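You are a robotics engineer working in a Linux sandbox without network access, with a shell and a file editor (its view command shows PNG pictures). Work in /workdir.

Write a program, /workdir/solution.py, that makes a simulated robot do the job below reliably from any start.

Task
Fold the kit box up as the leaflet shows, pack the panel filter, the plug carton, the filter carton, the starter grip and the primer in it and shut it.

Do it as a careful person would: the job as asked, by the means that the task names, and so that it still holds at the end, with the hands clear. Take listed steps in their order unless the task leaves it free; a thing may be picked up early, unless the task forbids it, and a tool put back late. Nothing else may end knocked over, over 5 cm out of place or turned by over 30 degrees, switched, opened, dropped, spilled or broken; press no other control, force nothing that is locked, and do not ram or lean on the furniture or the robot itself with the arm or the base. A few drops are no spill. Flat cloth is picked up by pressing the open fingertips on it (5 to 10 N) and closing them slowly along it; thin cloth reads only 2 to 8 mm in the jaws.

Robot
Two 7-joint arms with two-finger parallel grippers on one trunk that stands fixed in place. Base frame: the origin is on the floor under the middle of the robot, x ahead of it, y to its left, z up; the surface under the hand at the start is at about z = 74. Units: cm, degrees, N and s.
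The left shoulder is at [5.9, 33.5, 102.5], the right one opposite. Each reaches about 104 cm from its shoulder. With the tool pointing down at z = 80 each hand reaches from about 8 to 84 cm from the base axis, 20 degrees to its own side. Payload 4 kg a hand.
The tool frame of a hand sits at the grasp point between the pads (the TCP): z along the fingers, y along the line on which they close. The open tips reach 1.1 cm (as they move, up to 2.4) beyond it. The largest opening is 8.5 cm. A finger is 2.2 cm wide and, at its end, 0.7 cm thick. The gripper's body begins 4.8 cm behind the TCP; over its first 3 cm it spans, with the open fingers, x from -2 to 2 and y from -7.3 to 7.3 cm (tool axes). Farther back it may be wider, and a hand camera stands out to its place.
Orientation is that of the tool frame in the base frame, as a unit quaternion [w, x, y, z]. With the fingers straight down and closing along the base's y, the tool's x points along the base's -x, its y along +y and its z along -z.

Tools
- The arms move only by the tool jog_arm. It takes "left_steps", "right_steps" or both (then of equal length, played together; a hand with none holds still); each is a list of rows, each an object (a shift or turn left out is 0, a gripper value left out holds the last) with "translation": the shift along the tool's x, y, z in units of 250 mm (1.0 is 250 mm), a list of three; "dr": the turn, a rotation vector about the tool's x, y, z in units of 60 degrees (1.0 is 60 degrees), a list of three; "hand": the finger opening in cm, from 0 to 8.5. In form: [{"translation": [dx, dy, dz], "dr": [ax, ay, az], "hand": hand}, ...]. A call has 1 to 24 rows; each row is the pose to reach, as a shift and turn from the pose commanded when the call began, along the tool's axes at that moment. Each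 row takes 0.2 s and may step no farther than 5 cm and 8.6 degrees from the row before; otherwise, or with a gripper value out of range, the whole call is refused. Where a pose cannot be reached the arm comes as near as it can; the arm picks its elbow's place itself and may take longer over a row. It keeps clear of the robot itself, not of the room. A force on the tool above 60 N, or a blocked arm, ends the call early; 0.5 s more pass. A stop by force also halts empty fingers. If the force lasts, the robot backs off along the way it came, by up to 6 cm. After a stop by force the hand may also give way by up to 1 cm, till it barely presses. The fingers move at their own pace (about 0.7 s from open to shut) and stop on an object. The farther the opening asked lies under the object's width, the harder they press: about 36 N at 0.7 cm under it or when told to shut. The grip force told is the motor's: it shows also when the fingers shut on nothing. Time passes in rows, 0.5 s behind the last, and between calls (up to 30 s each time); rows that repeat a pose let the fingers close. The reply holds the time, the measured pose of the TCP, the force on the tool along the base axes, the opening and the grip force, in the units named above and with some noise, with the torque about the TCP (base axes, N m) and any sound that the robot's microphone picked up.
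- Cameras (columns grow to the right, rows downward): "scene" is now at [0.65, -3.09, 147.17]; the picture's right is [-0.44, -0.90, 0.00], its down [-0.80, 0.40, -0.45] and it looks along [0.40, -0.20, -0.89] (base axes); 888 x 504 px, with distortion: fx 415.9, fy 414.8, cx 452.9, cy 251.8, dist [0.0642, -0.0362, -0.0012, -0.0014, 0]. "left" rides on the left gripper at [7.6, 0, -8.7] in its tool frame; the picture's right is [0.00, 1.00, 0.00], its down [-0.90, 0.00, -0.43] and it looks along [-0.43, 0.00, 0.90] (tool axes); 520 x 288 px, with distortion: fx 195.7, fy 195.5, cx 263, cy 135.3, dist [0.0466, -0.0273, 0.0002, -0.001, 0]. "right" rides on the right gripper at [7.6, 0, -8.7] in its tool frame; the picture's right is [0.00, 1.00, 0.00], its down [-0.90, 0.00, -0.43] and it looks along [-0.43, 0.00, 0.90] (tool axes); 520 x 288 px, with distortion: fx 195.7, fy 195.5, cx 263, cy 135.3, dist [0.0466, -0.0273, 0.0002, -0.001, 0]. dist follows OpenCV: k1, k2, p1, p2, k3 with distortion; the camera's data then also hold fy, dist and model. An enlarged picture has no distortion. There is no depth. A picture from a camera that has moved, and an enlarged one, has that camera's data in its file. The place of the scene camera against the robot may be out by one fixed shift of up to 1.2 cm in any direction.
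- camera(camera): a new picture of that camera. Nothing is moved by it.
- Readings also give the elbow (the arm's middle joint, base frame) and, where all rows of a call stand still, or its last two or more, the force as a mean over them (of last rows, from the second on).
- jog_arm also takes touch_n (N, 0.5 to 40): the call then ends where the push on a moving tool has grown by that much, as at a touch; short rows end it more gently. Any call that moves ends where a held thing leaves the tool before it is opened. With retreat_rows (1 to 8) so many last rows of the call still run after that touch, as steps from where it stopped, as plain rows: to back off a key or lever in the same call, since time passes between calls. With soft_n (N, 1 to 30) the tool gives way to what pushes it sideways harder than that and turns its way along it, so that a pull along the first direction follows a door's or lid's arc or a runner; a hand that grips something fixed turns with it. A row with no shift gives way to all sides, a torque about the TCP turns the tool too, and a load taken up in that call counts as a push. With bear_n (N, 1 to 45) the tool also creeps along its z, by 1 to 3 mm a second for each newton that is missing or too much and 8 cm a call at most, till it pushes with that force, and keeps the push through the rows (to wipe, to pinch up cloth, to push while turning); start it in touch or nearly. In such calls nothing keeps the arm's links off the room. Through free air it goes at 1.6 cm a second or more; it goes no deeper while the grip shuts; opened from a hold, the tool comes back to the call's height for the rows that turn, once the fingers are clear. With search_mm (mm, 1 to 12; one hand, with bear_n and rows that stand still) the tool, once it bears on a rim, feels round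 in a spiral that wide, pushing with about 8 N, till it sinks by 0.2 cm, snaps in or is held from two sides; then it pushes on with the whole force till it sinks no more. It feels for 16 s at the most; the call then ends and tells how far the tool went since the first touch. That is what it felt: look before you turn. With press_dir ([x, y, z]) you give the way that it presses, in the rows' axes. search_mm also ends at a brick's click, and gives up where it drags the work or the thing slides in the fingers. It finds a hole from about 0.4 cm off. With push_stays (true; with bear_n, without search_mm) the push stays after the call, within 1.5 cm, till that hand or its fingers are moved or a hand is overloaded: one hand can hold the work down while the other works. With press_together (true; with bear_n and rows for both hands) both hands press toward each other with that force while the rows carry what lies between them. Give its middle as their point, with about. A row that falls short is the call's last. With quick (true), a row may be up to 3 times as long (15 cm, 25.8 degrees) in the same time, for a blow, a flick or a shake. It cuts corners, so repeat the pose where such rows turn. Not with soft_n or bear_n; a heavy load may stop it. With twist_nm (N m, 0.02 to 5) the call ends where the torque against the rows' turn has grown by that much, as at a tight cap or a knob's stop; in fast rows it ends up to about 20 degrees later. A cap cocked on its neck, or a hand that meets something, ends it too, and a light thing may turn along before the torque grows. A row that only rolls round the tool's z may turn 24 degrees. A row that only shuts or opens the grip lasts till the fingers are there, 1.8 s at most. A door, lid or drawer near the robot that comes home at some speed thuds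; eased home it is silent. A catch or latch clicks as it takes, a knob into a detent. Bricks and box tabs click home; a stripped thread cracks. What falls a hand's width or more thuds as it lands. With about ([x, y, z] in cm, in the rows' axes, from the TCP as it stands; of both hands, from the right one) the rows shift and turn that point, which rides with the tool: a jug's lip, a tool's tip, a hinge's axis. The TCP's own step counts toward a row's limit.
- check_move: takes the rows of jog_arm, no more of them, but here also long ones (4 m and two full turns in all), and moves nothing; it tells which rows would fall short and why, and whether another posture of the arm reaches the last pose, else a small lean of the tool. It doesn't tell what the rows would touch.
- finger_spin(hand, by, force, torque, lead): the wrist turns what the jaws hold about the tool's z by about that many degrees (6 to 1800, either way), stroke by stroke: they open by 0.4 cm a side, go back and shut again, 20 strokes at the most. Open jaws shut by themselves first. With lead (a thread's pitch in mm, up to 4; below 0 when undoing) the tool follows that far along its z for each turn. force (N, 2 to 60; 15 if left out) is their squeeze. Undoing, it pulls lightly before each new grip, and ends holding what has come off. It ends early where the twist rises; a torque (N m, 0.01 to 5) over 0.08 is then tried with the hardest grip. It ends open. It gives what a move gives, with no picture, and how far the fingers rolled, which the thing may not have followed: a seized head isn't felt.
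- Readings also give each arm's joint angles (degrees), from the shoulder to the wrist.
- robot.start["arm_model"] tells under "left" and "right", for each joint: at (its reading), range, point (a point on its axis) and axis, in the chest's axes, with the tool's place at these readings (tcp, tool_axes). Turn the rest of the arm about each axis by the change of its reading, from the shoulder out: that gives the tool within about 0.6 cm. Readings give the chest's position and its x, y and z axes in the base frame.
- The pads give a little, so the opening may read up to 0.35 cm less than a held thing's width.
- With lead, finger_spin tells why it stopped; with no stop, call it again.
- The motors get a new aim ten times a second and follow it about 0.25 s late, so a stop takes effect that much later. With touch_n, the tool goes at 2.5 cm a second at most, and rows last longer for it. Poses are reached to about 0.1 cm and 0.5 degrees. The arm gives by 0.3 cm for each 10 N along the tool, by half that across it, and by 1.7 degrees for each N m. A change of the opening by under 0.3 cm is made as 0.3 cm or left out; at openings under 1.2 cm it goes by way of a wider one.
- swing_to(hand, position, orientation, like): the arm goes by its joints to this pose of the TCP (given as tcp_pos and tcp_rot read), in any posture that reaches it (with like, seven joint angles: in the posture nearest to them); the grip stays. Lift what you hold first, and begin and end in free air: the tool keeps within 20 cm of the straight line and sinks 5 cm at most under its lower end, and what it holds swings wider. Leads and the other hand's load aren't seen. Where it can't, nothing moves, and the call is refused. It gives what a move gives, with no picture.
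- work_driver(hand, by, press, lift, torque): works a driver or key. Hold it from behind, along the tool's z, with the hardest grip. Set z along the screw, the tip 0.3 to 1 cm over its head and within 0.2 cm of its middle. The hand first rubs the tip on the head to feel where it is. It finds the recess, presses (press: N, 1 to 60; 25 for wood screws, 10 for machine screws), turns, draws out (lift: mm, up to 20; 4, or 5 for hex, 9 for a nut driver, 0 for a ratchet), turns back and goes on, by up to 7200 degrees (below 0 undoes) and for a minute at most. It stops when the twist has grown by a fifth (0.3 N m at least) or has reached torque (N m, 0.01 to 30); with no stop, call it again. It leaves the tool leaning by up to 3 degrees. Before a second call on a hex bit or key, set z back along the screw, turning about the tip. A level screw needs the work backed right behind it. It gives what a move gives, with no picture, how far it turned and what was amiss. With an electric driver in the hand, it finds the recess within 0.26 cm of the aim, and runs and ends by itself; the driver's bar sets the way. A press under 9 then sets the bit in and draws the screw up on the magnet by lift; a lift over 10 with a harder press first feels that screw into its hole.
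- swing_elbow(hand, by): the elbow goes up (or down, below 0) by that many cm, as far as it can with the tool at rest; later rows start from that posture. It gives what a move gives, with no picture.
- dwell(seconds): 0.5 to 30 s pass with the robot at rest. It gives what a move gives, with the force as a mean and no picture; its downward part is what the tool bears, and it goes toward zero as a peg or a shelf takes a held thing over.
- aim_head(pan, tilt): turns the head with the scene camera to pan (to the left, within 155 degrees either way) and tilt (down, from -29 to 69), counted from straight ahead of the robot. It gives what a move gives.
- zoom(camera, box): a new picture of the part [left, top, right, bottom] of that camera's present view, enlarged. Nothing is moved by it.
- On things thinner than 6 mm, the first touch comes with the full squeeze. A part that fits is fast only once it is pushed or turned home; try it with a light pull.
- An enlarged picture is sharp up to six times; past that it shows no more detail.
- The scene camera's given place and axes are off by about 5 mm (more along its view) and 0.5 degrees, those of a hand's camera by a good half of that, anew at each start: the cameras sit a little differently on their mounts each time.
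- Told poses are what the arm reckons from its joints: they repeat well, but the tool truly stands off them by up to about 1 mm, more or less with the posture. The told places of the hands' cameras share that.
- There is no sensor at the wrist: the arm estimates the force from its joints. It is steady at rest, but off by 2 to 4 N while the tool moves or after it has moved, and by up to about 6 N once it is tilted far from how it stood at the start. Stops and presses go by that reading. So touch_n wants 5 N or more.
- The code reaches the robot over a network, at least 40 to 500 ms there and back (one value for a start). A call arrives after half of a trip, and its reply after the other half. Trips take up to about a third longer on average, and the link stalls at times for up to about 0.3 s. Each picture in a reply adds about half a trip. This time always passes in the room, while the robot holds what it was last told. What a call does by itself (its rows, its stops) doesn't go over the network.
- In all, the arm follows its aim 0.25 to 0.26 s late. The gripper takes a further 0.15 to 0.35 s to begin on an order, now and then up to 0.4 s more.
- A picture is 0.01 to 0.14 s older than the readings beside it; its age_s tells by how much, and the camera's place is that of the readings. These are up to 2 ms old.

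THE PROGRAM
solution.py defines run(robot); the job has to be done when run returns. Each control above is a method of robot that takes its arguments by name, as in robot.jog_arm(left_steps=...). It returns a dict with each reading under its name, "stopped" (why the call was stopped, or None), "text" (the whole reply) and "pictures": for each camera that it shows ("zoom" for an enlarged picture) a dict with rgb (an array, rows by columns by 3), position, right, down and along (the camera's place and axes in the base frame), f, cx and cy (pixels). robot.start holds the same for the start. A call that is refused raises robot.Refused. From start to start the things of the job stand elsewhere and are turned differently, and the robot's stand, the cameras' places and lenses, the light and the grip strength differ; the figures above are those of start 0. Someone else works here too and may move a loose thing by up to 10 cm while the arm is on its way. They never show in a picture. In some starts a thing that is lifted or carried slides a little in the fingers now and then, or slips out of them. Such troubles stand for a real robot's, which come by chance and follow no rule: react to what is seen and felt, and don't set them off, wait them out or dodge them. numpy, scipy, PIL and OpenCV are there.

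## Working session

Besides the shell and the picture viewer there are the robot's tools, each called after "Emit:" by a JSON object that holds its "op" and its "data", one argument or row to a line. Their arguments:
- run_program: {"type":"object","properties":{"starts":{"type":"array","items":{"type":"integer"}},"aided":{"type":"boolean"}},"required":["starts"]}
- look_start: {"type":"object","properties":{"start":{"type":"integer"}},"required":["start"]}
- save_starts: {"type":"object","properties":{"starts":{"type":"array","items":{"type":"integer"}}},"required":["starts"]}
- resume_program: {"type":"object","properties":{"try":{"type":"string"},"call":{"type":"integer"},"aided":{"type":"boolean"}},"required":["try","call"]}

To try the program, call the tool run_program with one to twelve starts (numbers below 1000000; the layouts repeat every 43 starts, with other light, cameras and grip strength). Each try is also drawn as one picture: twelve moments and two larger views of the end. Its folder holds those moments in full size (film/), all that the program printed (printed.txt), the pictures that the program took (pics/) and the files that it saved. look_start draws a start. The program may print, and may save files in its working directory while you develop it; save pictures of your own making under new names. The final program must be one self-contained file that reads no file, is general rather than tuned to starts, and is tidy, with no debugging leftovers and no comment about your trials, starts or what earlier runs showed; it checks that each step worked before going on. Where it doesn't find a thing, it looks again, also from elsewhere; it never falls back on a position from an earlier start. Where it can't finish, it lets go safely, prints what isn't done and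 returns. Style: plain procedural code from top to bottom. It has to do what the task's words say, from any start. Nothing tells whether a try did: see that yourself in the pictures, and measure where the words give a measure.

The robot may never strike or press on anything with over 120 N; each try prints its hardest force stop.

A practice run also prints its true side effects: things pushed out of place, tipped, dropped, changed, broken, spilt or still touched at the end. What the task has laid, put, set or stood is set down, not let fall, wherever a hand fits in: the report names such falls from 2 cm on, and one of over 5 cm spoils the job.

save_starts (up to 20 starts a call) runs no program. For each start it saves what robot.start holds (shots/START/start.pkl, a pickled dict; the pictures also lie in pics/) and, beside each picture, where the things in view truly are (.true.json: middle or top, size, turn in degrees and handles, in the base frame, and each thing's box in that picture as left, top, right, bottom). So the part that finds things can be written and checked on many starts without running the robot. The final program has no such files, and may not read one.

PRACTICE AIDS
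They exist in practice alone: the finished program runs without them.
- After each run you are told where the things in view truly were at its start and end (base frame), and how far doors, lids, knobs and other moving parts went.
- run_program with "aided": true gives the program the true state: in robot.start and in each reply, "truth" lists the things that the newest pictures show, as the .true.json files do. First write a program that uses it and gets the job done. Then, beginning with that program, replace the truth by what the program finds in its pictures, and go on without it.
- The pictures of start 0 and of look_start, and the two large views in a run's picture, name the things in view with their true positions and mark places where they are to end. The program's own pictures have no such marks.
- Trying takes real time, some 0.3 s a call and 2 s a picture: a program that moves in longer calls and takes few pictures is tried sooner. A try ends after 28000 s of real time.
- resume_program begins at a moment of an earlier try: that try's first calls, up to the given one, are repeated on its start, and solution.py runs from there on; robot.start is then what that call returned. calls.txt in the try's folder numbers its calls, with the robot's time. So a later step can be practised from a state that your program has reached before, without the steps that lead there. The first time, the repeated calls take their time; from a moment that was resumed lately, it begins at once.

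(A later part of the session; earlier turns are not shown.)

Emit:
{"op": "run_program", "data": {
  "starts": [13,0,3],
  "aided": true
}}

```text
start 13: the program ran to its end; ended at 303 s after 169 calls; force stops 0; side effects: none; picture: runs/046_start13/film.png
truly, at the start (base frame, cm): kit box middle [56.0, -5.2, 74.1], turned -66.0 degrees; panel filter middle [34.1, 18.8, 75.0], turned -38.0 degrees; kit box inside top [56.1, -5.1, 74.3], turned -66.0 degrees; plug carton middle [35.8, 8.9, 75.1], turned 156.0 degrees; filter carton middle [44.6, -36.6, 75.1], turned 49.0 degrees; starter grip middle [33.1, -16.8, 74.9], turned -129.0 degrees; primer middle [49.6, 20.1, 75.1], turned -178.0 degrees; kit box left back ear middle [59.8, 9.7, 74.1], turned to 0.0 degrees (shut 90.0, open 0.0); kit box left side middle [51.0, 5.8, 74.1], turned to 0.0 degrees (shut 90.0, open 0.0); kit box right front ear middle [52.1, -20.3, 74.1], turned to -0.0 degrees (shut 90.0, open 0.0); kit box left lid wing middle [68.8, 12.7, 74.1], turned to 0.0 degrees (shut 90.0, open 0.0); kit box left front ear middle [42.1, 1.8, 74.1], turned to -0.0 degrees (shut 90.0, open 0.0); kit box inner wall middle [42.2, -11.4, 74.1], turned to -0.0 degrees (shut 90.0, open 0.0); kit box wall top middle [44.7, -10.3, 74.1], turned to -0.0 degrees (shut 90.0, open 0.0); kit box right side middle [61.0, -16.3, 74.1], turned to 0.0 degrees (shut 90.0, open 0.0); kit box front wall middle [47.2, -9.2, 74.1], turned to -0.0 degrees (shut 90.0, open 0.0)
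truly, at the end (base frame, cm): kit box middle [49.0, -0.4, 74.2], turned -95.0 degrees; panel filter middle [34.1, 18.8, 75.0], turned -38.0 degrees; kit box inside top [49.2, -0.4, 74.3], turned -95.0 degrees; plug carton middle [42.1, 27.9, 75.1], turned 155.0 degrees; filter carton middle [44.6, -36.6, 75.1], turned 49.0 degrees; starter grip middle [33.1, -16.8, 74.9], turned -129.0 degrees; primer middle [49.6, 20.1, 75.1], turned -178.0 degrees; leaflet middle [70.4, -42.5, 87.3], turned -84.0 degrees; kit box left front ear middle [40.4, 12.5, 74.2], turned to 0.2 degrees (shut 90.0, open 0.0); kit box right front ear middle [38.2, -11.6, 74.2], turned to 0.0 degrees (shut 90.0, open 0.0)
truly, parts that move: kit box left back ear turns from 90 (shut) to 0 (open) degrees: 0 at the start, 0 to 0.1 on the way, 0.1 at the end; kit box left side turns from 90 (shut) to 0 (open) degrees: 0 at the start, 0 to 0 on the way, 0 at the end; kit box right front ear turns from 90 (shut) to 0 (open) degrees: -0 at the start, -0 to -0 on the way, 0 at the end; kit box left lid wing turns from 90 (shut) to 0 (open) degrees: 0 at the start, 0 to 0 on the way, 0 at the end; kit box left front ear turns from 90 (shut) to 0 (open) degrees: -0 at the start, -0 to 0.2 on the way, 0.2 at the end; kit box inner wall turns from 90 (shut) to 0 (open) degrees: -0 at the start, -0 to -0 on the way, -0 at the end; kit box wall top turns from 90 (shut) to 0 (open) degrees: -0 at the start, -0 to -0 on the way, -0 at the end; kit box right side turns from 90 (shut) to 0 (open) degrees: 0 at the start, 0 to 0 on the way, 0 at the end
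97 Trouble on the way to fold the sides up: the box does not get to a place with room to work.
167 Trouble on the way to fold the sides up: the box does not get to a place with room to work.
169 stopped by harness
169 end t=303

start 0: the program ran to its end; ended at 804 s after 354 calls; force stops 0; side effects: none; picture: runs/046_start0/film.png
truly, at the start (base frame, cm): kit box middle [55.0, -4.2, 74.1], turned -86.0 degrees; panel filter middle [71.6, 16.7, 75.0], turned -123.0 degrees; kit box inside top [55.1, -4.2, 74.3], turned -86.0 degrees; plug carton middle [31.6, 13.5, 75.1], turned -118.0 degrees; filter carton middle [60.3, -26.2, 75.1], turned -30.0 degrees; starter grip middle [36.2, -39.3, 74.9], turned 13.0 degrees; primer middle [56.4, 20.5, 75.1], turned -22.0 degrees; kit box right side middle [55.7, -16.3, 74.1], turned to 0.0 degrees (shut 90.0, open 0.0); kit box right front ear middle [46.0, -16.8, 74.1], turned to -0.0 degrees (shut 90.0, open 0.0); kit box right back ear middle [65.2, -15.7, 74.1], turned to 0.0 degrees (shut 90.0, open 0.0); kit box left front ear middle [44.5, 7.3, 74.1], turned to -0.0 degrees (shut 90.0, open 0.0); kit box left side middle [54.2, 7.9, 74.1], turned to 0.0 degrees (shut 90.0, open 0.0); kit box right lid wing middle [74.6, -14.0, 74.1], turned to 0.0 degrees (shut 90.0, open 0.0); kit box front wall middle [45.3, -4.8, 74.1], turned to -0.0 degrees (shut 90.0, open 0.0); kit box wall top middle [42.6, -4.9, 74.1], turned to -0.0 degrees (shut 90.0, open 0.0); kit box back wall middle [64.6, -3.6, 74.1], turned to -0.0 degrees (shut 90.0, open 0.0)
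truly, at the end (base frame, cm): kit box middle [40.0, -4.1, 74.1], turned -114.0 degrees; kit box inside top [40.1, -4.2, 74.3], turned -114.0 degrees; kit box right side middle [36.0, -13.0, 76.6], turned to 89.5 degrees (shut 90.0, open 0.0); kit box right lid wing middle [36.6, -12.7, 77.1], turned to 90.8 degrees (shut 90.0, open 0.0); kit box right back ear middle [43.4, -13.3, 76.6], turned to 89.4 degrees (shut 90.0, open 0.0)
truly, parts that move: kit box right side turns from 90 (shut) to 0 (open) degrees: 0 at the start, 0 to 149.8 on the way, 89.5 at the end; kit box right front ear turns from 90 (shut) to 0 (open) degrees: -0 at the start, -37 to 158 on the way, 89.6 at the end; kit box right back ear turns from 90 (shut) to 0 (open) degrees: 0 at the start, -37 to 156.5 on the way, 89.4 at the end; kit box left front ear turns from 90 (shut) to 0 (open) degrees: -0 at the start, -35.6 to 157.8 on the way, 89.6 at the end; kit box left side turns from 90 (shut) to 0 (open) degrees: 0 at the start, 0 to 149.4 on the way, 89.5 at the end; kit box right lid wing turns from 90 (shut) to 0 (open) degrees: 0 at the start, 0 to 171.2 on the way, 90.8 at the end; kit box front wall turns from 90 (shut) to 0 (open) degrees: -0 at the start, -0 to 91 on the way, 89.5 at the end; kit box wall top turns from 90 (shut) to 0 (open) degrees: -0 at the start, -0 to 84.4 on the way, 84.4 at the end
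342 Trouble on the way to shut the lid: the lid does not stay shut.
352 Trouble on the way to shut the lid: stopped in row 11 (right hand): the arm was blocked; the commanded pose is now the measured one.
354 stopped by harness
354 end t=804

start 3: the program ran to its end; ended at 771 s after 413 calls; force stops 0; side effects: none; picture: runs/046_start3/film.png
truly, at the start (base frame, cm): kit box middle [53.9, 1.5, 74.1], turned -122.0 degrees; panel filter middle [48.1, 30.2, 75.0], turned 32.0 degrees; kit box inside top [54.0, 1.4, 74.3], turned -122.0 degrees; plug carton middle [35.9, 25.9, 75.1], turned -99.0 degrees; filter carton middle [37.5, -17.5, 75.1], turned 131.0 degrees; starter grip middle [60.6, -26.9, 74.9], turned -85.0 degrees; primer middle [71.3, 15.4, 75.1], turned -112.0 degrees; kit box left front ear middle [52.0, 16.9, 74.1], turned to -0.0 degrees (shut 90.0, open 0.0); kit box right back ear middle [55.6, -13.9, 74.1], turned to 0.0 degrees (shut 90.0, open 0.0); kit box right side middle [47.5, -8.8, 74.1], turned to 0.0 degrees (shut 90.0, open 0.0); kit box right lid wing middle [64.2, -18.0, 74.1], turned to 0.0 degrees (shut 90.0, open 0.0); kit box left side middle [60.3, 11.8, 74.1], turned to 0.0 degrees (shut 90.0, open 0.0); kit box back wall middle [62.0, -3.6, 74.1], turned to -0.0 degrees (shut 90.0, open 0.0); kit box right front ear middle [39.2, -3.6, 74.1], turned to -0.0 degrees (shut 90.0, open 0.0); kit box inner wall middle [41.0, 9.5, 74.1], turned to -0.0 degrees (shut 90.0, open 0.0); kit box wall top middle [43.3, 8.0, 74.1], turned to -0.0 degrees (shut 90.0, open 0.0)
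truly, at the end (base frame, cm): kit box middle [40.7, -2.4, 74.1], turned -116.0 degrees; kit box inside top [40.9, -2.5, 74.3], turned -116.0 degrees; kit box right side middle [36.5, -11.1, 76.6], turned to 89.7 degrees (shut 90.0, open 0.0); kit box right lid wing middle [37.1, -10.9, 76.9], turned to 89.7 degrees (shut 90.0, open 0.0); kit box right back ear middle [43.8, -11.7, 76.6], turned to 89.4 degrees (shut 90.0, open 0.0)
truly, parts that move: kit box left front ear turns from 90 (shut) to 0 (open) degrees: -0 at the start, -31.8 to 157.6 on the way, 89.6 at the end; kit box right back ear turns from 90 (shut) to 0 (open) degrees: 0 at the start, -41.9 to 156.2 on the way, 89.4 at the end; kit box right side turns from 90 (shut) to 0 (open) degrees: 0 at the start, 0 to 151.1 on the way, 89.7 at the end; kit box right lid wing turns from 90 (shut) to 0 (open) degrees: 0 at the start, 0 to 172 on the way, 89.7 at the end; kit box left side turns from 90 (shut) to 0 (open) degrees: 0 at the start, 0 to 148.4 on the way, 89.7 at the end; kit box back wall turns from 90 (shut) to 0 (open) degrees: -0 at the start, -0.1 to 90.5 on the way, 87.6 at the end; kit box right front ear turns from 90 (shut) to 0 (open) degrees: -0 at the start, -41.9 to 157.6 on the way, 90.1 at the end; kit box inner wall turns from 90 (shut) to 0 (open) degrees: -0 at the start, -0 to 147.9 on the way, 96.1 at the end
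163 Trouble on the way to roll the front wall in: the tabs have not clicked home.
401 Trouble on the way to shut the lid: the lid does not stay shut.
411 Trouble on the way to shut the lid: stopped in row 11 (right hand): the arm was blocked; the commanded pose is now the measured one.
413 stopped by harness
413 end t=771
```

```bash
cd /workdir; ./lg 046_start13; ./lg 046_start0
```

```text
0 === STEP 0 find the blank and the parts t=0
11 CAL {'scene': [-0.73, -0.71, 0.64, -0.11, -0.28, 0.07], 'left': [0.12, -0.07, 0.54, 0.46, 0.02, 0.24], 'right': [0.15, 0.17, -0.39, 0.12, -0.09, 0.06]}
13 PART plug carton scene err 0.31 -1.1 tilt 0
13 PART panel filter scene err 0.38 -0.2 tilt 0
13 === STEP 1 fold the sides up t=27
15 PART plug carton scene err 0.31 -1.1 tilt 0
15 PART panel filter scene err 0.38 -0.2 tilt 0
16 LOC [56.1, -5.2, -66] err[0.1, -0, 0.1] yaw0 | 
16 PLACE [56.1, -5.2, -66] -> [47, 0, -105] ['plug carton'] edge 18.5
16 GRASP plug carton ('left', [36.1, 9, 77.1], 155, [0, 0, -1], 2.2, 4)
18 PART panel filter left err 0.56 10.4 tilt 0
18 GRASP plug carton ('left', [35.7, 8.9, 77.1], 156, [0, 0, -1], 2.2, 4)
25 HELD plug carton True [0.1, -0, -0] 0
28   TXT stopped in row 9 (left hand): the force on the tool changed by as much as was asked; the commanded pose now lies on the row's line, as far along as the tool got
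34 PART plug carton scene err 0.37 -0.9 tilt 0
34 PART panel filter scene err 0.37 -0.3 tilt 0
34 PART primer scene err 0.26 0 tilt 0
35 LOC [56.1, -5.2, -66] err[0.1, -0, 0.1] yaw0 | 
35 PLACE [56.1, -5.2, -66] -> [47, 0, -105] [] edge 18.5
37 LOC [56.1, -5.2, -66] err[0.1, -0, 0.1] yaw-0 | 
43    fit 0.18
45 LOC [50.6, -1.5, -89] err[0.2, 0, 0.1] yaw-0 | 
47 PART plug carton scene err 0.33 -0.6 tilt 0
47 PART panel filter scene err 0.38 -0.2 tilt 0
48 LOC [50.6, -1.5, -89] err[0.2, 0, 0.1] yaw-0 | 
48 PLACE [50.6, -1.5, -89] -> [47, 0, -105] [] edge 18.5
50 LOC [50.6, -1.5, -89] err[0.2, 0, 0.1] yaw-0 | 
54   TXT stopped in row 4 (left hand): the held thing left the tool; the commanded pose is now the measured one
56    fit 0.17
58 LOC [50, -1.1, -91.3] err[0.1, -0, -0] yaw-0.3 | 
60 PART plug carton scene err 0.37 -0.9 tilt 0
60 PART panel filter scene err 0.30 -0.6 tilt 0
61 LOC [50, -1.1, -91.3] err[0.1, -0, -0] yaw-0.3 | 
61 PLACE [50, -1.1, -91.3] -> [47, 0, -105] [] edge 18.5
63 LOC [50, -1.1, -91.3] err[0.1, -0, -0] yaw-0.3 | 
67   TXT stopped in row 4 (left hand): the held thing left the tool; the commanded pose is now the measured one
69    fit 0.17
71 LOC [49.8, -1, -92.6] err[0.2, 0, -0] yaw-0.6 | 
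73 PART plug carton scene err 0.33 -0.6 tilt 0
73 PART panel filter scene err 0.38 -0.3 tilt 0
74 LOC [49.8, -1, -92.6] err[0.2, 0, -0] yaw-0.6 | 
74 PLACE [49.8, -1, -92.6] -> [47, 0, -105] [] edge 18.5
76 LOC [49.8, -1, -92.6] err[0.2, 0, -0] yaw-0.6 | 
80   TXT stopped in row 4 (left hand): the held thing left the tool; the commanded pose is now the measured one
82    fit 0.16
84 LOC [49.7, -0.9, -93] err[0.2, 0, -0] yaw-0 | 
86 PART plug carton scene err 0.36 -0.9 tilt 0
86 PART panel filter scene err 0.30 -0.6 tilt 0
87 LOC [49.7, -0.9, -93] err[0.2, 0, -0] yaw-0 | 
87 PLACE [49.7, -0.9, -93] -> [47, 0, -105] [] edge 18.5
89 LOC [49.7, -0.9, -93] err[0.2, 0, -0] yaw-0 | 
93   TXT stopped in row 4 (left hand): the held thing left the tool; the commanded pose is now the measured one
95    fit 0.18
97 LOC [49.5, -0.8, -93.5] err[0.1, 0, -0] yaw-0.5 | 
97 PRINT Trouble on the way to fold the sides up: the box does not get to a place with room to work.
99 === STEP 1 fold the sides up t=177
101 PART plug carton scene err 0.38 -0.6 tilt 0
101 PART panel filter scene err 0.38 -0.3 tilt 0
102 LOC [49.5, -0.8, -93.5] err[0.1, 0, -0] yaw-0.5 | 
102 PLACE [49.5, -0.8, -93.5] -> [47, 0, -105] [] edge 18.5
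104 LOC [49.5, -0.8, -93.5] err[0.1, 0, -0] yaw-0.5 | 
108   TXT stopped in row 4 (left hand): the held thing left the tool; the commanded pose is now the measured one
110    fit 0.40
112 LOC [49.4, -0.7, -93.9] err[0.1, 0, -0] yaw0.1 | 
114 PART plug carton scene err 0.37 -0.9 tilt 0
114 PART panel filter scene err 0.37 -0.3 tilt 0
115 LOC [49.4, -0.7, -94] err[0.1, 0, -0] yaw0 | 
115 PLACE [49.4, -0.7, -94] -> [47, 0, -105] [] edge 18.5
117 LOC [49.4, -0.7, -94] err[0.1, 0, -0] yaw0 | 
123    fit 0.56
123 LOC [49.3, -0.7, -94.8] err[0.1, -0.1, -0] yaw-0.8 | 
125 PART plug carton scene err 0.36 -0.9 tilt 0
125 PART panel filter scene err 0.38 -0.2 tilt 0
125 PART primer scene err 0.26 0 tilt 0
126 LOC [49.4, -0.6, -94.4] err[0.2, -0, -0] yaw-0.4 | 
126 PLACE [49.4, -0.6, -94.4] -> [47, 0, -105] [] edge 18.5
128 LOC [49.3, -0.6, -94.3] err[0.1, -0, -0] yaw-0.3 | 
132   TXT stopped in row 4 (left hand): the held thing left the tool; the commanded pose is now the measured one
134 LOC [49.2, -0.5, -95.3] err[0.1, 0, -0] yaw-0.3 | 
136 PART plug carton scene err 0.37 -0.9 tilt 0
136 PART panel filter scene err 0.38 -0.2 tilt 0
136 PART primer scene err 0.26 0 tilt 0
137 LOC [49.2, -0.5, -95.3] err[0.1, 0, -0] yaw-0.3 | 
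137 PLACE [49.2, -0.5, -95.3] -> [47, 0, -105] [] edge 18.5
139 LOC [49.2, -0.5, -95.3] err[0.1, 0, -0] yaw-0.3 | 
145 LOC [49.2, -0.5, -95.3] err[0.2, 0, -0] yaw-0.3 | 
147 PART plug carton scene err 0.32 -0.6 tilt 0
147 PART panel filter scene err 0.29 -0.3 tilt 0
147 PART primer scene err 0.26 0 tilt 0
148 LOC [49.2, -0.5, -95.3] err[0.2, 0, -0] yaw-0.3 | 
148 PLACE [49.2, -0.5, -95.3] -> [47, 0, -105] [] edge 18.5
150 LOC [49.2, -0.5, -95.3] err[0.2, 0, -0] yaw-0.3 | 
156 LOC [49.1, -0.4, -95.5] err[0.1, -0, -0] yaw-0.5 | 
158 PART plug carton scene err 0.38 -0.9 tilt 0
158 PART panel filter scene err 0.38 -0.2 tilt 0
158 PART primer scene err 0.26 0 tilt 0
159 LOC [49.1, -0.4, -95.5] err[0.1, -0, -0] yaw-0.5 | 
159 PLACE [49.1, -0.4, -95.5] -> [47, 0, -105] [] edge 18.5
161 LOC [49.1, -0.4, -95.5] err[0.1, -0, -0] yaw-0.5 | 
167 LOC [49.1, -0.4, -95.5] err[0.1, -0, -0] yaw-0.5 | 
167 PRINT Trouble on the way to fold the sides up: the box does not get to a place with room to work.
169 PRINT stopped by harness
169 PRINT end t=303
0 === STEP 0 find the blank and the parts t=0
11 CAL {'scene': [1.52, -0.69, 0.25, 0.09, 0.32, -0.26], 'left': [0.2, 0.04, 0.59, -0.01, -0.41, -0.01], 'right': [-0.04, 0.26, -0.02, 0.06, -0.3, -0.23]}
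13 === STEP 1 fold the sides up t=26
16 LOC [55, -4.2, -86.5] err[0, 0, 0.1] yaw-0.5 | 
16 PLACE [55, -4.2, -86.5] -> [55, -4.2, -86.5] [] edge 28.25
18 LOC [55, -4.2, -86.5] err[0, 0, 0.1] yaw-0.5 | 
23 LOC [55.1, -4.2, -86.5] err[0.1, -0, 0.1] yaw-0.5 | 
34 LOC [55.1, -4.2, -86.5] err[0.1, -0, 0.1] yaw-0.5 | rs=80 rbe=-28
34 ANG right side 80 true 80.5 scene:[80] right:[80]
37 LOC [54.9, -4.2, -86.5] err[0, 0, -0] yaw-0.5 | rs=80 rbe=-28 rfe=-28
42 LOC [55, -4.1, -86.5] err[0.1, 0, 0.1] yaw-0.5 | rs=80 rbe=-28 rfe=-28
53 LOC [55, -4.1, -86.5] err[0.1, 0, 0.1] yaw-0.5 | rs=80 rbe=-28 rfe=-28 ls=81 lbe=-27
53 ANG left side 80 true 80.8 scene:[80] left:[80]
54 === STEP 2 fold the ears in t=118
56 LOC [54.9, -4.1, -86.5] err[0.1, -0, -0] yaw-0.5 | rs=80 rbe=-28 rfe=-28 ls=81 lbe=-27
61 LOC [54.9, -4.1, -86.5] err[0.1, 0, 0.1] yaw-0.5 | rs=80 rbe=-28 rfe=-28 ls=81 lbe=-27
61 ANG left front ear -27 true None scene:[-27]
61 ANG left back ear -27 true -27.4 scene:[-27]
75 LOC [54.9, -4.1, -86.6] err[0.1, -0, 0.1] yaw0.4 | rs=80 rbe=-28 rfe=-28 lfe=83 lbe=83 ls=78
75 ANG left front ear 83 true 82.8 scene:[83]
75 ANG left back ear 81 true 83.3 scene:[81]
78 LOC [54.7, -4.3, -86.6] err[0.1, -0, -0] yaw-0.6 | ls=78 lbe=83 lfe=83 rs=80 rbe=-28
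83 LOC [54.8, -4.4, -86.6] err[0.1, -0.1, 0.1] yaw0.4 | ls=78 lbe=83 lfe=83 rs=80 rbe=-28
83 ANG right front ear -27 true None scene:[-27]
83 ANG right back ear -27 true -28.3 scene:[-27]
97 LOC [54.7, -4.3, -86.5] err[0.1, -0, 0.1] yaw-0.5 | ls=78 lbe=83 lfe=83 rfe=84 rbe=82 rs=77
97 ANG right front ear 85 true 83.5 scene:[85]
97 ANG right back ear 81 true 82.2 scene:[81]
98 === STEP 3 roll the front wall in t=222
99 LOC [54.5, -4.1, -86.6] err[0.1, -0, -0] yaw0.4 | ls=78 rs=77 lfe=83 rfe=84 lbe=83 rbe=82
101 LOC [54.5, -4.1, -86.6] err[0.1, -0, -0] yaw0.4 | lbe=83 ls=78 lfe=83 rbe=82 rs=77 rfe=84
106 LOC [54.5, -4.1, -86.6] err[0.1, -0, 0.1] yaw0.4 | lbe=83 ls=78 lfe=83 rbe=82 rs=77 rfe=84
106 ANG front wall 0 true 0 scene:[0]
107 LOC [54.5, -4.1, -86.5] err[0.1, -0, 0.1] yaw0.5 | lbe=83 ls=78 lfe=83 rbe=82 rs=77 rfe=84
118 LOC [54.6, -4, -85.7] err[0.1, -0, 0.1] yaw0.3 | lbe=83 ls=78 lfe=83 rbe=82 rs=77 rfe=83 wt=5
118 ANG inner wall 82 true None scene:[64] right:[82]
127 LOC [54.5, -4, -85.7] err[-0, 0, 0.1] yaw0.3 | lbe=83 ls=78 lfe=83 rbe=82 fw=25 rs=77 rfe=83 iw=73
127 ANG front wall 26 true 24.7 scene:[26]
138   TXT stopped in row 6 (right hand): the held thing left the tool; the commanded pose is now the measured one
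140   TXT heard: click, click
143 === STEP 4 fold the back wall t=329
146 LOC [54.6, -4.1, -85.8] err[0.1, 0, -0] yaw0.2 | 
146 PLACE [54.6, -4.1, -85.8] -> [43, -4, -100] [] edge 28.25
148 LOC [54.6, -4.1, -85.8] err[0.1, 0, -0] yaw0.2 | wt=78 iw=101 fw=90 lfe=90 rfe=90 ls=89 rs=89 lbe=83 rbe=82
156 LOC [43.2, -4.1, -99.7] err[0.1, -0.1, -0] yaw0.3 | ls=89 lfe=90 lbe=83 wt=76 iw=103 fw=90 rfe=90
158 LOC [43.2, -4.1, -99.7] err[0.1, -0.1, -0] yaw0.3 | rbe=82 lbe=83 ls=89 rs=89
170 LOC [43.5, -4, -100] err[0, 0, -0.1] yaw-0 | bw=37 rbe=84 lbe=84 rs=88 lfe=90
170 ANG back wall 38 true 37.4 scene:[38]
170 === STEP 5 fold the wings and the flap t=390
171 LOC [43.4, -4.1, -100] err[0.1, -0, 0.1] yaw-0 | bw=37 rbe=84 lbe=84 rs=88 lfe=90
182 LOC [43.4, -4.1, -99.9] err[0.1, 0, 0.1] yaw0.1 | bw=37 rbe=84 lw=91 lbe=84 rs=88 lfe=90
182 ANG left wing 92 true 91.3 scene:[92] left:[90]
184 LOC [43.4, -4.1, -99.9] err[0.1, 0, 0.1] yaw0.1 | lw=91 bw=37 rbe=84 lbe=84 rs=88 ls=89
190 LOC [43.4, -4.1, -99.9] err[0, 0, 0.1] yaw0.1 | lw=91 bw=37 lbe=84 rbe=84 ls=89 rfe=90
201 LOC [43.3, -4.1, -100] err[0, 0, 0.1] yaw-0 | lw=91 bw=37 lbe=84 rw=92 rbe=84 ls=89 rs=88
201 ANG right wing 92 true 91.5 scene:[92] right:[90]
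202 LOC [43.3, -4.1, -100] err[0, 0, 0.1] yaw-0 | lw=91 bw=37 lbe=84 rw=92 rbe=84 ls=89 rs=88
213 LOC [43.1, -3.8, -101] err[0.1, -0, 0.2] yaw0 | lw=91 f=46 bw=37 lbe=84 rw=92 rbe=84 ls=89 rs=88
213 ANG flap 42 true 46 scene:[34] right:[42]
214 === STEP 6 set the tray down t=493
215 LOC [43.1, -3.9, -100.9] err[0.1, -0.1, 0.2] yaw0.1 | ls=89 rs=88 wt=76 fw=90 iw=103 rbe=84 lbe=84 rw=92 lw=91
220 LOC [43.1, -3.9, -100.9] err[0.1, -0.1, 0.1] yaw0.1 | ls=89 rs=88 rbe=84 lbe=84 wt=76 rw=92 lw=91 iw=103 fw=90
220 ANG back wall 36 true None scene:[36]
223 LOC [43.1, -3.8, -100.9] err[0.1, -0, 0.1] yaw0.1 | rs=88 rw=92
223 PLACE [43.1, -3.8, -100.9] -> [43.1, -3.8, -100.9] [] edge 28.25
223 === STEP 7 pack the plug carton t=512
223 GRASP plug carton ('left', [31.8, 13.6, 77.1], 63, [0, 0, -1], 2.2, 4)
225 GRASP plug carton ('left', [31.5, 13.7, 77.1], 62, [0, 0, -1], 2.2, 4)
231 HELD plug carton True [0.2, 0, -0] 0
232 LOC [43.1, -3.9, -100.9] err[0.1, -0.1, 0.1] yaw0.1 | ls=89 wt=76 fw=90 iw=103 lbe=84 bw=37 rs=88 lw=91 rbe=84
239 PACKED plug carton True [-3.9, 3.7, 180.2]
239 === STEP 8 pack the starter grip t=548
239 GRASP starter grip ('right', [36.3, -39.1, 77], 167, [0, 0, -1], 3.2, 5)
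241 GRASP starter grip ('right', [36.2, -39.3, 77], 167, [0, 0, -1], 3.2, 5)
247 HELD starter grip True [-0, -0, -0] 0
248 LOC [43.1, -3.8, -100.9] err[0.1, -0, 0.1] yaw0.1 | ls=89 lbe=84 rs=88 wt=76 lw=91 iw=103 fw=90 rbe=84 rfe=90
251   TXT stopped in row 9 (right hand): the force on the tool changed by as much as was asked; the commanded pose now lies on the row's line, as far along as the tool got
254 PART starter grip right err 0.25 0.2 tilt 0
255 PACKED starter grip True [4.5, 3.3, 180.2]
255 === STEP 9 pack the panel filter t=580
255 GRASP panel filter ('left', [71.8, 16.7, 76.8], 59, [0, 0, -1], 4.8, 6.6)
257 GRASP panel filter ('left', [71.6, 16.8, 76.8], 58, [0, 0, -1], 4.8, 6.6)
263 HELD panel filter True [0, -0, 0] 0
264 LOC [43.1, -3.8, -100.9] err[0.1, -0, 0.1] yaw0.1 | lw=91 rs=88 lbe=84 rbe=84 f=46 wt=76 rw=92 iw=103
272 PACKED panel filter True [-4.7, -1.6, 269.6]
272 === STEP 10 pack the filter carton t=616
272 GRASP filter carton ('right', [60.5, -26.2, 77], 212, [0, 0, -1], 3, 4.8)
274 GRASP filter carton ('right', [60.2, -26.2, 77], 211, [0, 0, -1], 3, 4.8)
280 HELD filter carton True [0.1, -0, 0] 0
281 LOC [43.1, -3.8, -101] err[0.1, -0, 0.1] yaw0 | rw=92 rbe=84 f=46 ls=89 bw=37 rs=88 lbe=84 wt=76
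288 PACKED filter carton True [5.3, -2, 269.5]
288 === STEP 11 pack the primer t=650
288 GRASP primer ('left', [56.2, 20.7, 76.9], 179, [0, 0, -1], 2.3, 4.1)
290 GRASP primer ('left', [56.2, 20.5, 76.9], 180, [0, 0, -1], 2.3, 4.1)
296 HELD primer True [0.1, -0, 0] 0
297 LOC [43.1, -3.8, -100.9] err[0.1, -0, 0.1] yaw0.1 | lw=91 ls=89 lbe=84 rs=88 rbe=84 bw=37 wt=76 rw=92
304 PACKED primer True [0.8, -1.6, 96.5]
304 === STEP 12 shut the lid t=682
306 LOC [43.1, -3.8, -100.9] err[0.1, -0, 0.1] yaw0.1 | rs=88 ls=89 rbe=84 lbe=84 wt=76 lw=91 rw=92 iw=103 fw=90
308 LOC [43.1, -3.8, -100.9] err[0.1, -0, 0.1] yaw0.1 | wt=76 ls=89 iw=103 fw=90 lbe=84 bw=37 rs=88 rbe=84 lw=91
318 LOC [43.1, -3.9, -101] err[0.1, -0.1, 0.1] yaw0 | l=58 f=46 rw=92 wt=76 bw=90 lw=91 iw=103 rbe=90 fw=90
341 ANG lid 90 true 93.9 left:[85, 90] scene:[85, 90]
342 LOC [43.5, -4.1, -102.4] err[0.1, -0.1, 0.1] yaw-0.4 | rs=90 rw=91 ls=90 lw=90 lfe=90 rfe=90 rbe=90 lbe=90 wt=76
342 ANG lid 88 true None left:[88] scene:[76]
342 ANG flap 70 true None left:[70] scene:[18]
342 PRINT Trouble on the way to shut the lid: the lid does not stay shut.
344 === STEP 12 shut the lid t=776
346 LOC [43.5, -4.1, -102.4] err[0.1, -0.1, 0.1] yaw-0.4 | ls=90 rs=90 lw=90 rw=91 lfe=90 rfe=90 lbe=90 rbe=90 wt=76
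348 LOC [43.5, -4.1, -102.4] err[0.1, -0.1, 0.1] yaw-0.4 | lfe=90 wt=76 lw=90 ls=90 iw=103 fw=90 f=86 l=94 lbe=90
352   TXT stopped in row 11 (right hand): the arm was blocked; the commanded pose is now the measured one
352 PRINT Trouble on the way to shut the lid: stopped in row 11 (right hand): the arm was blocked; the commanded pose is now the measured one.
354 PRINT stopped by harness
354 PRINT end t=804
```

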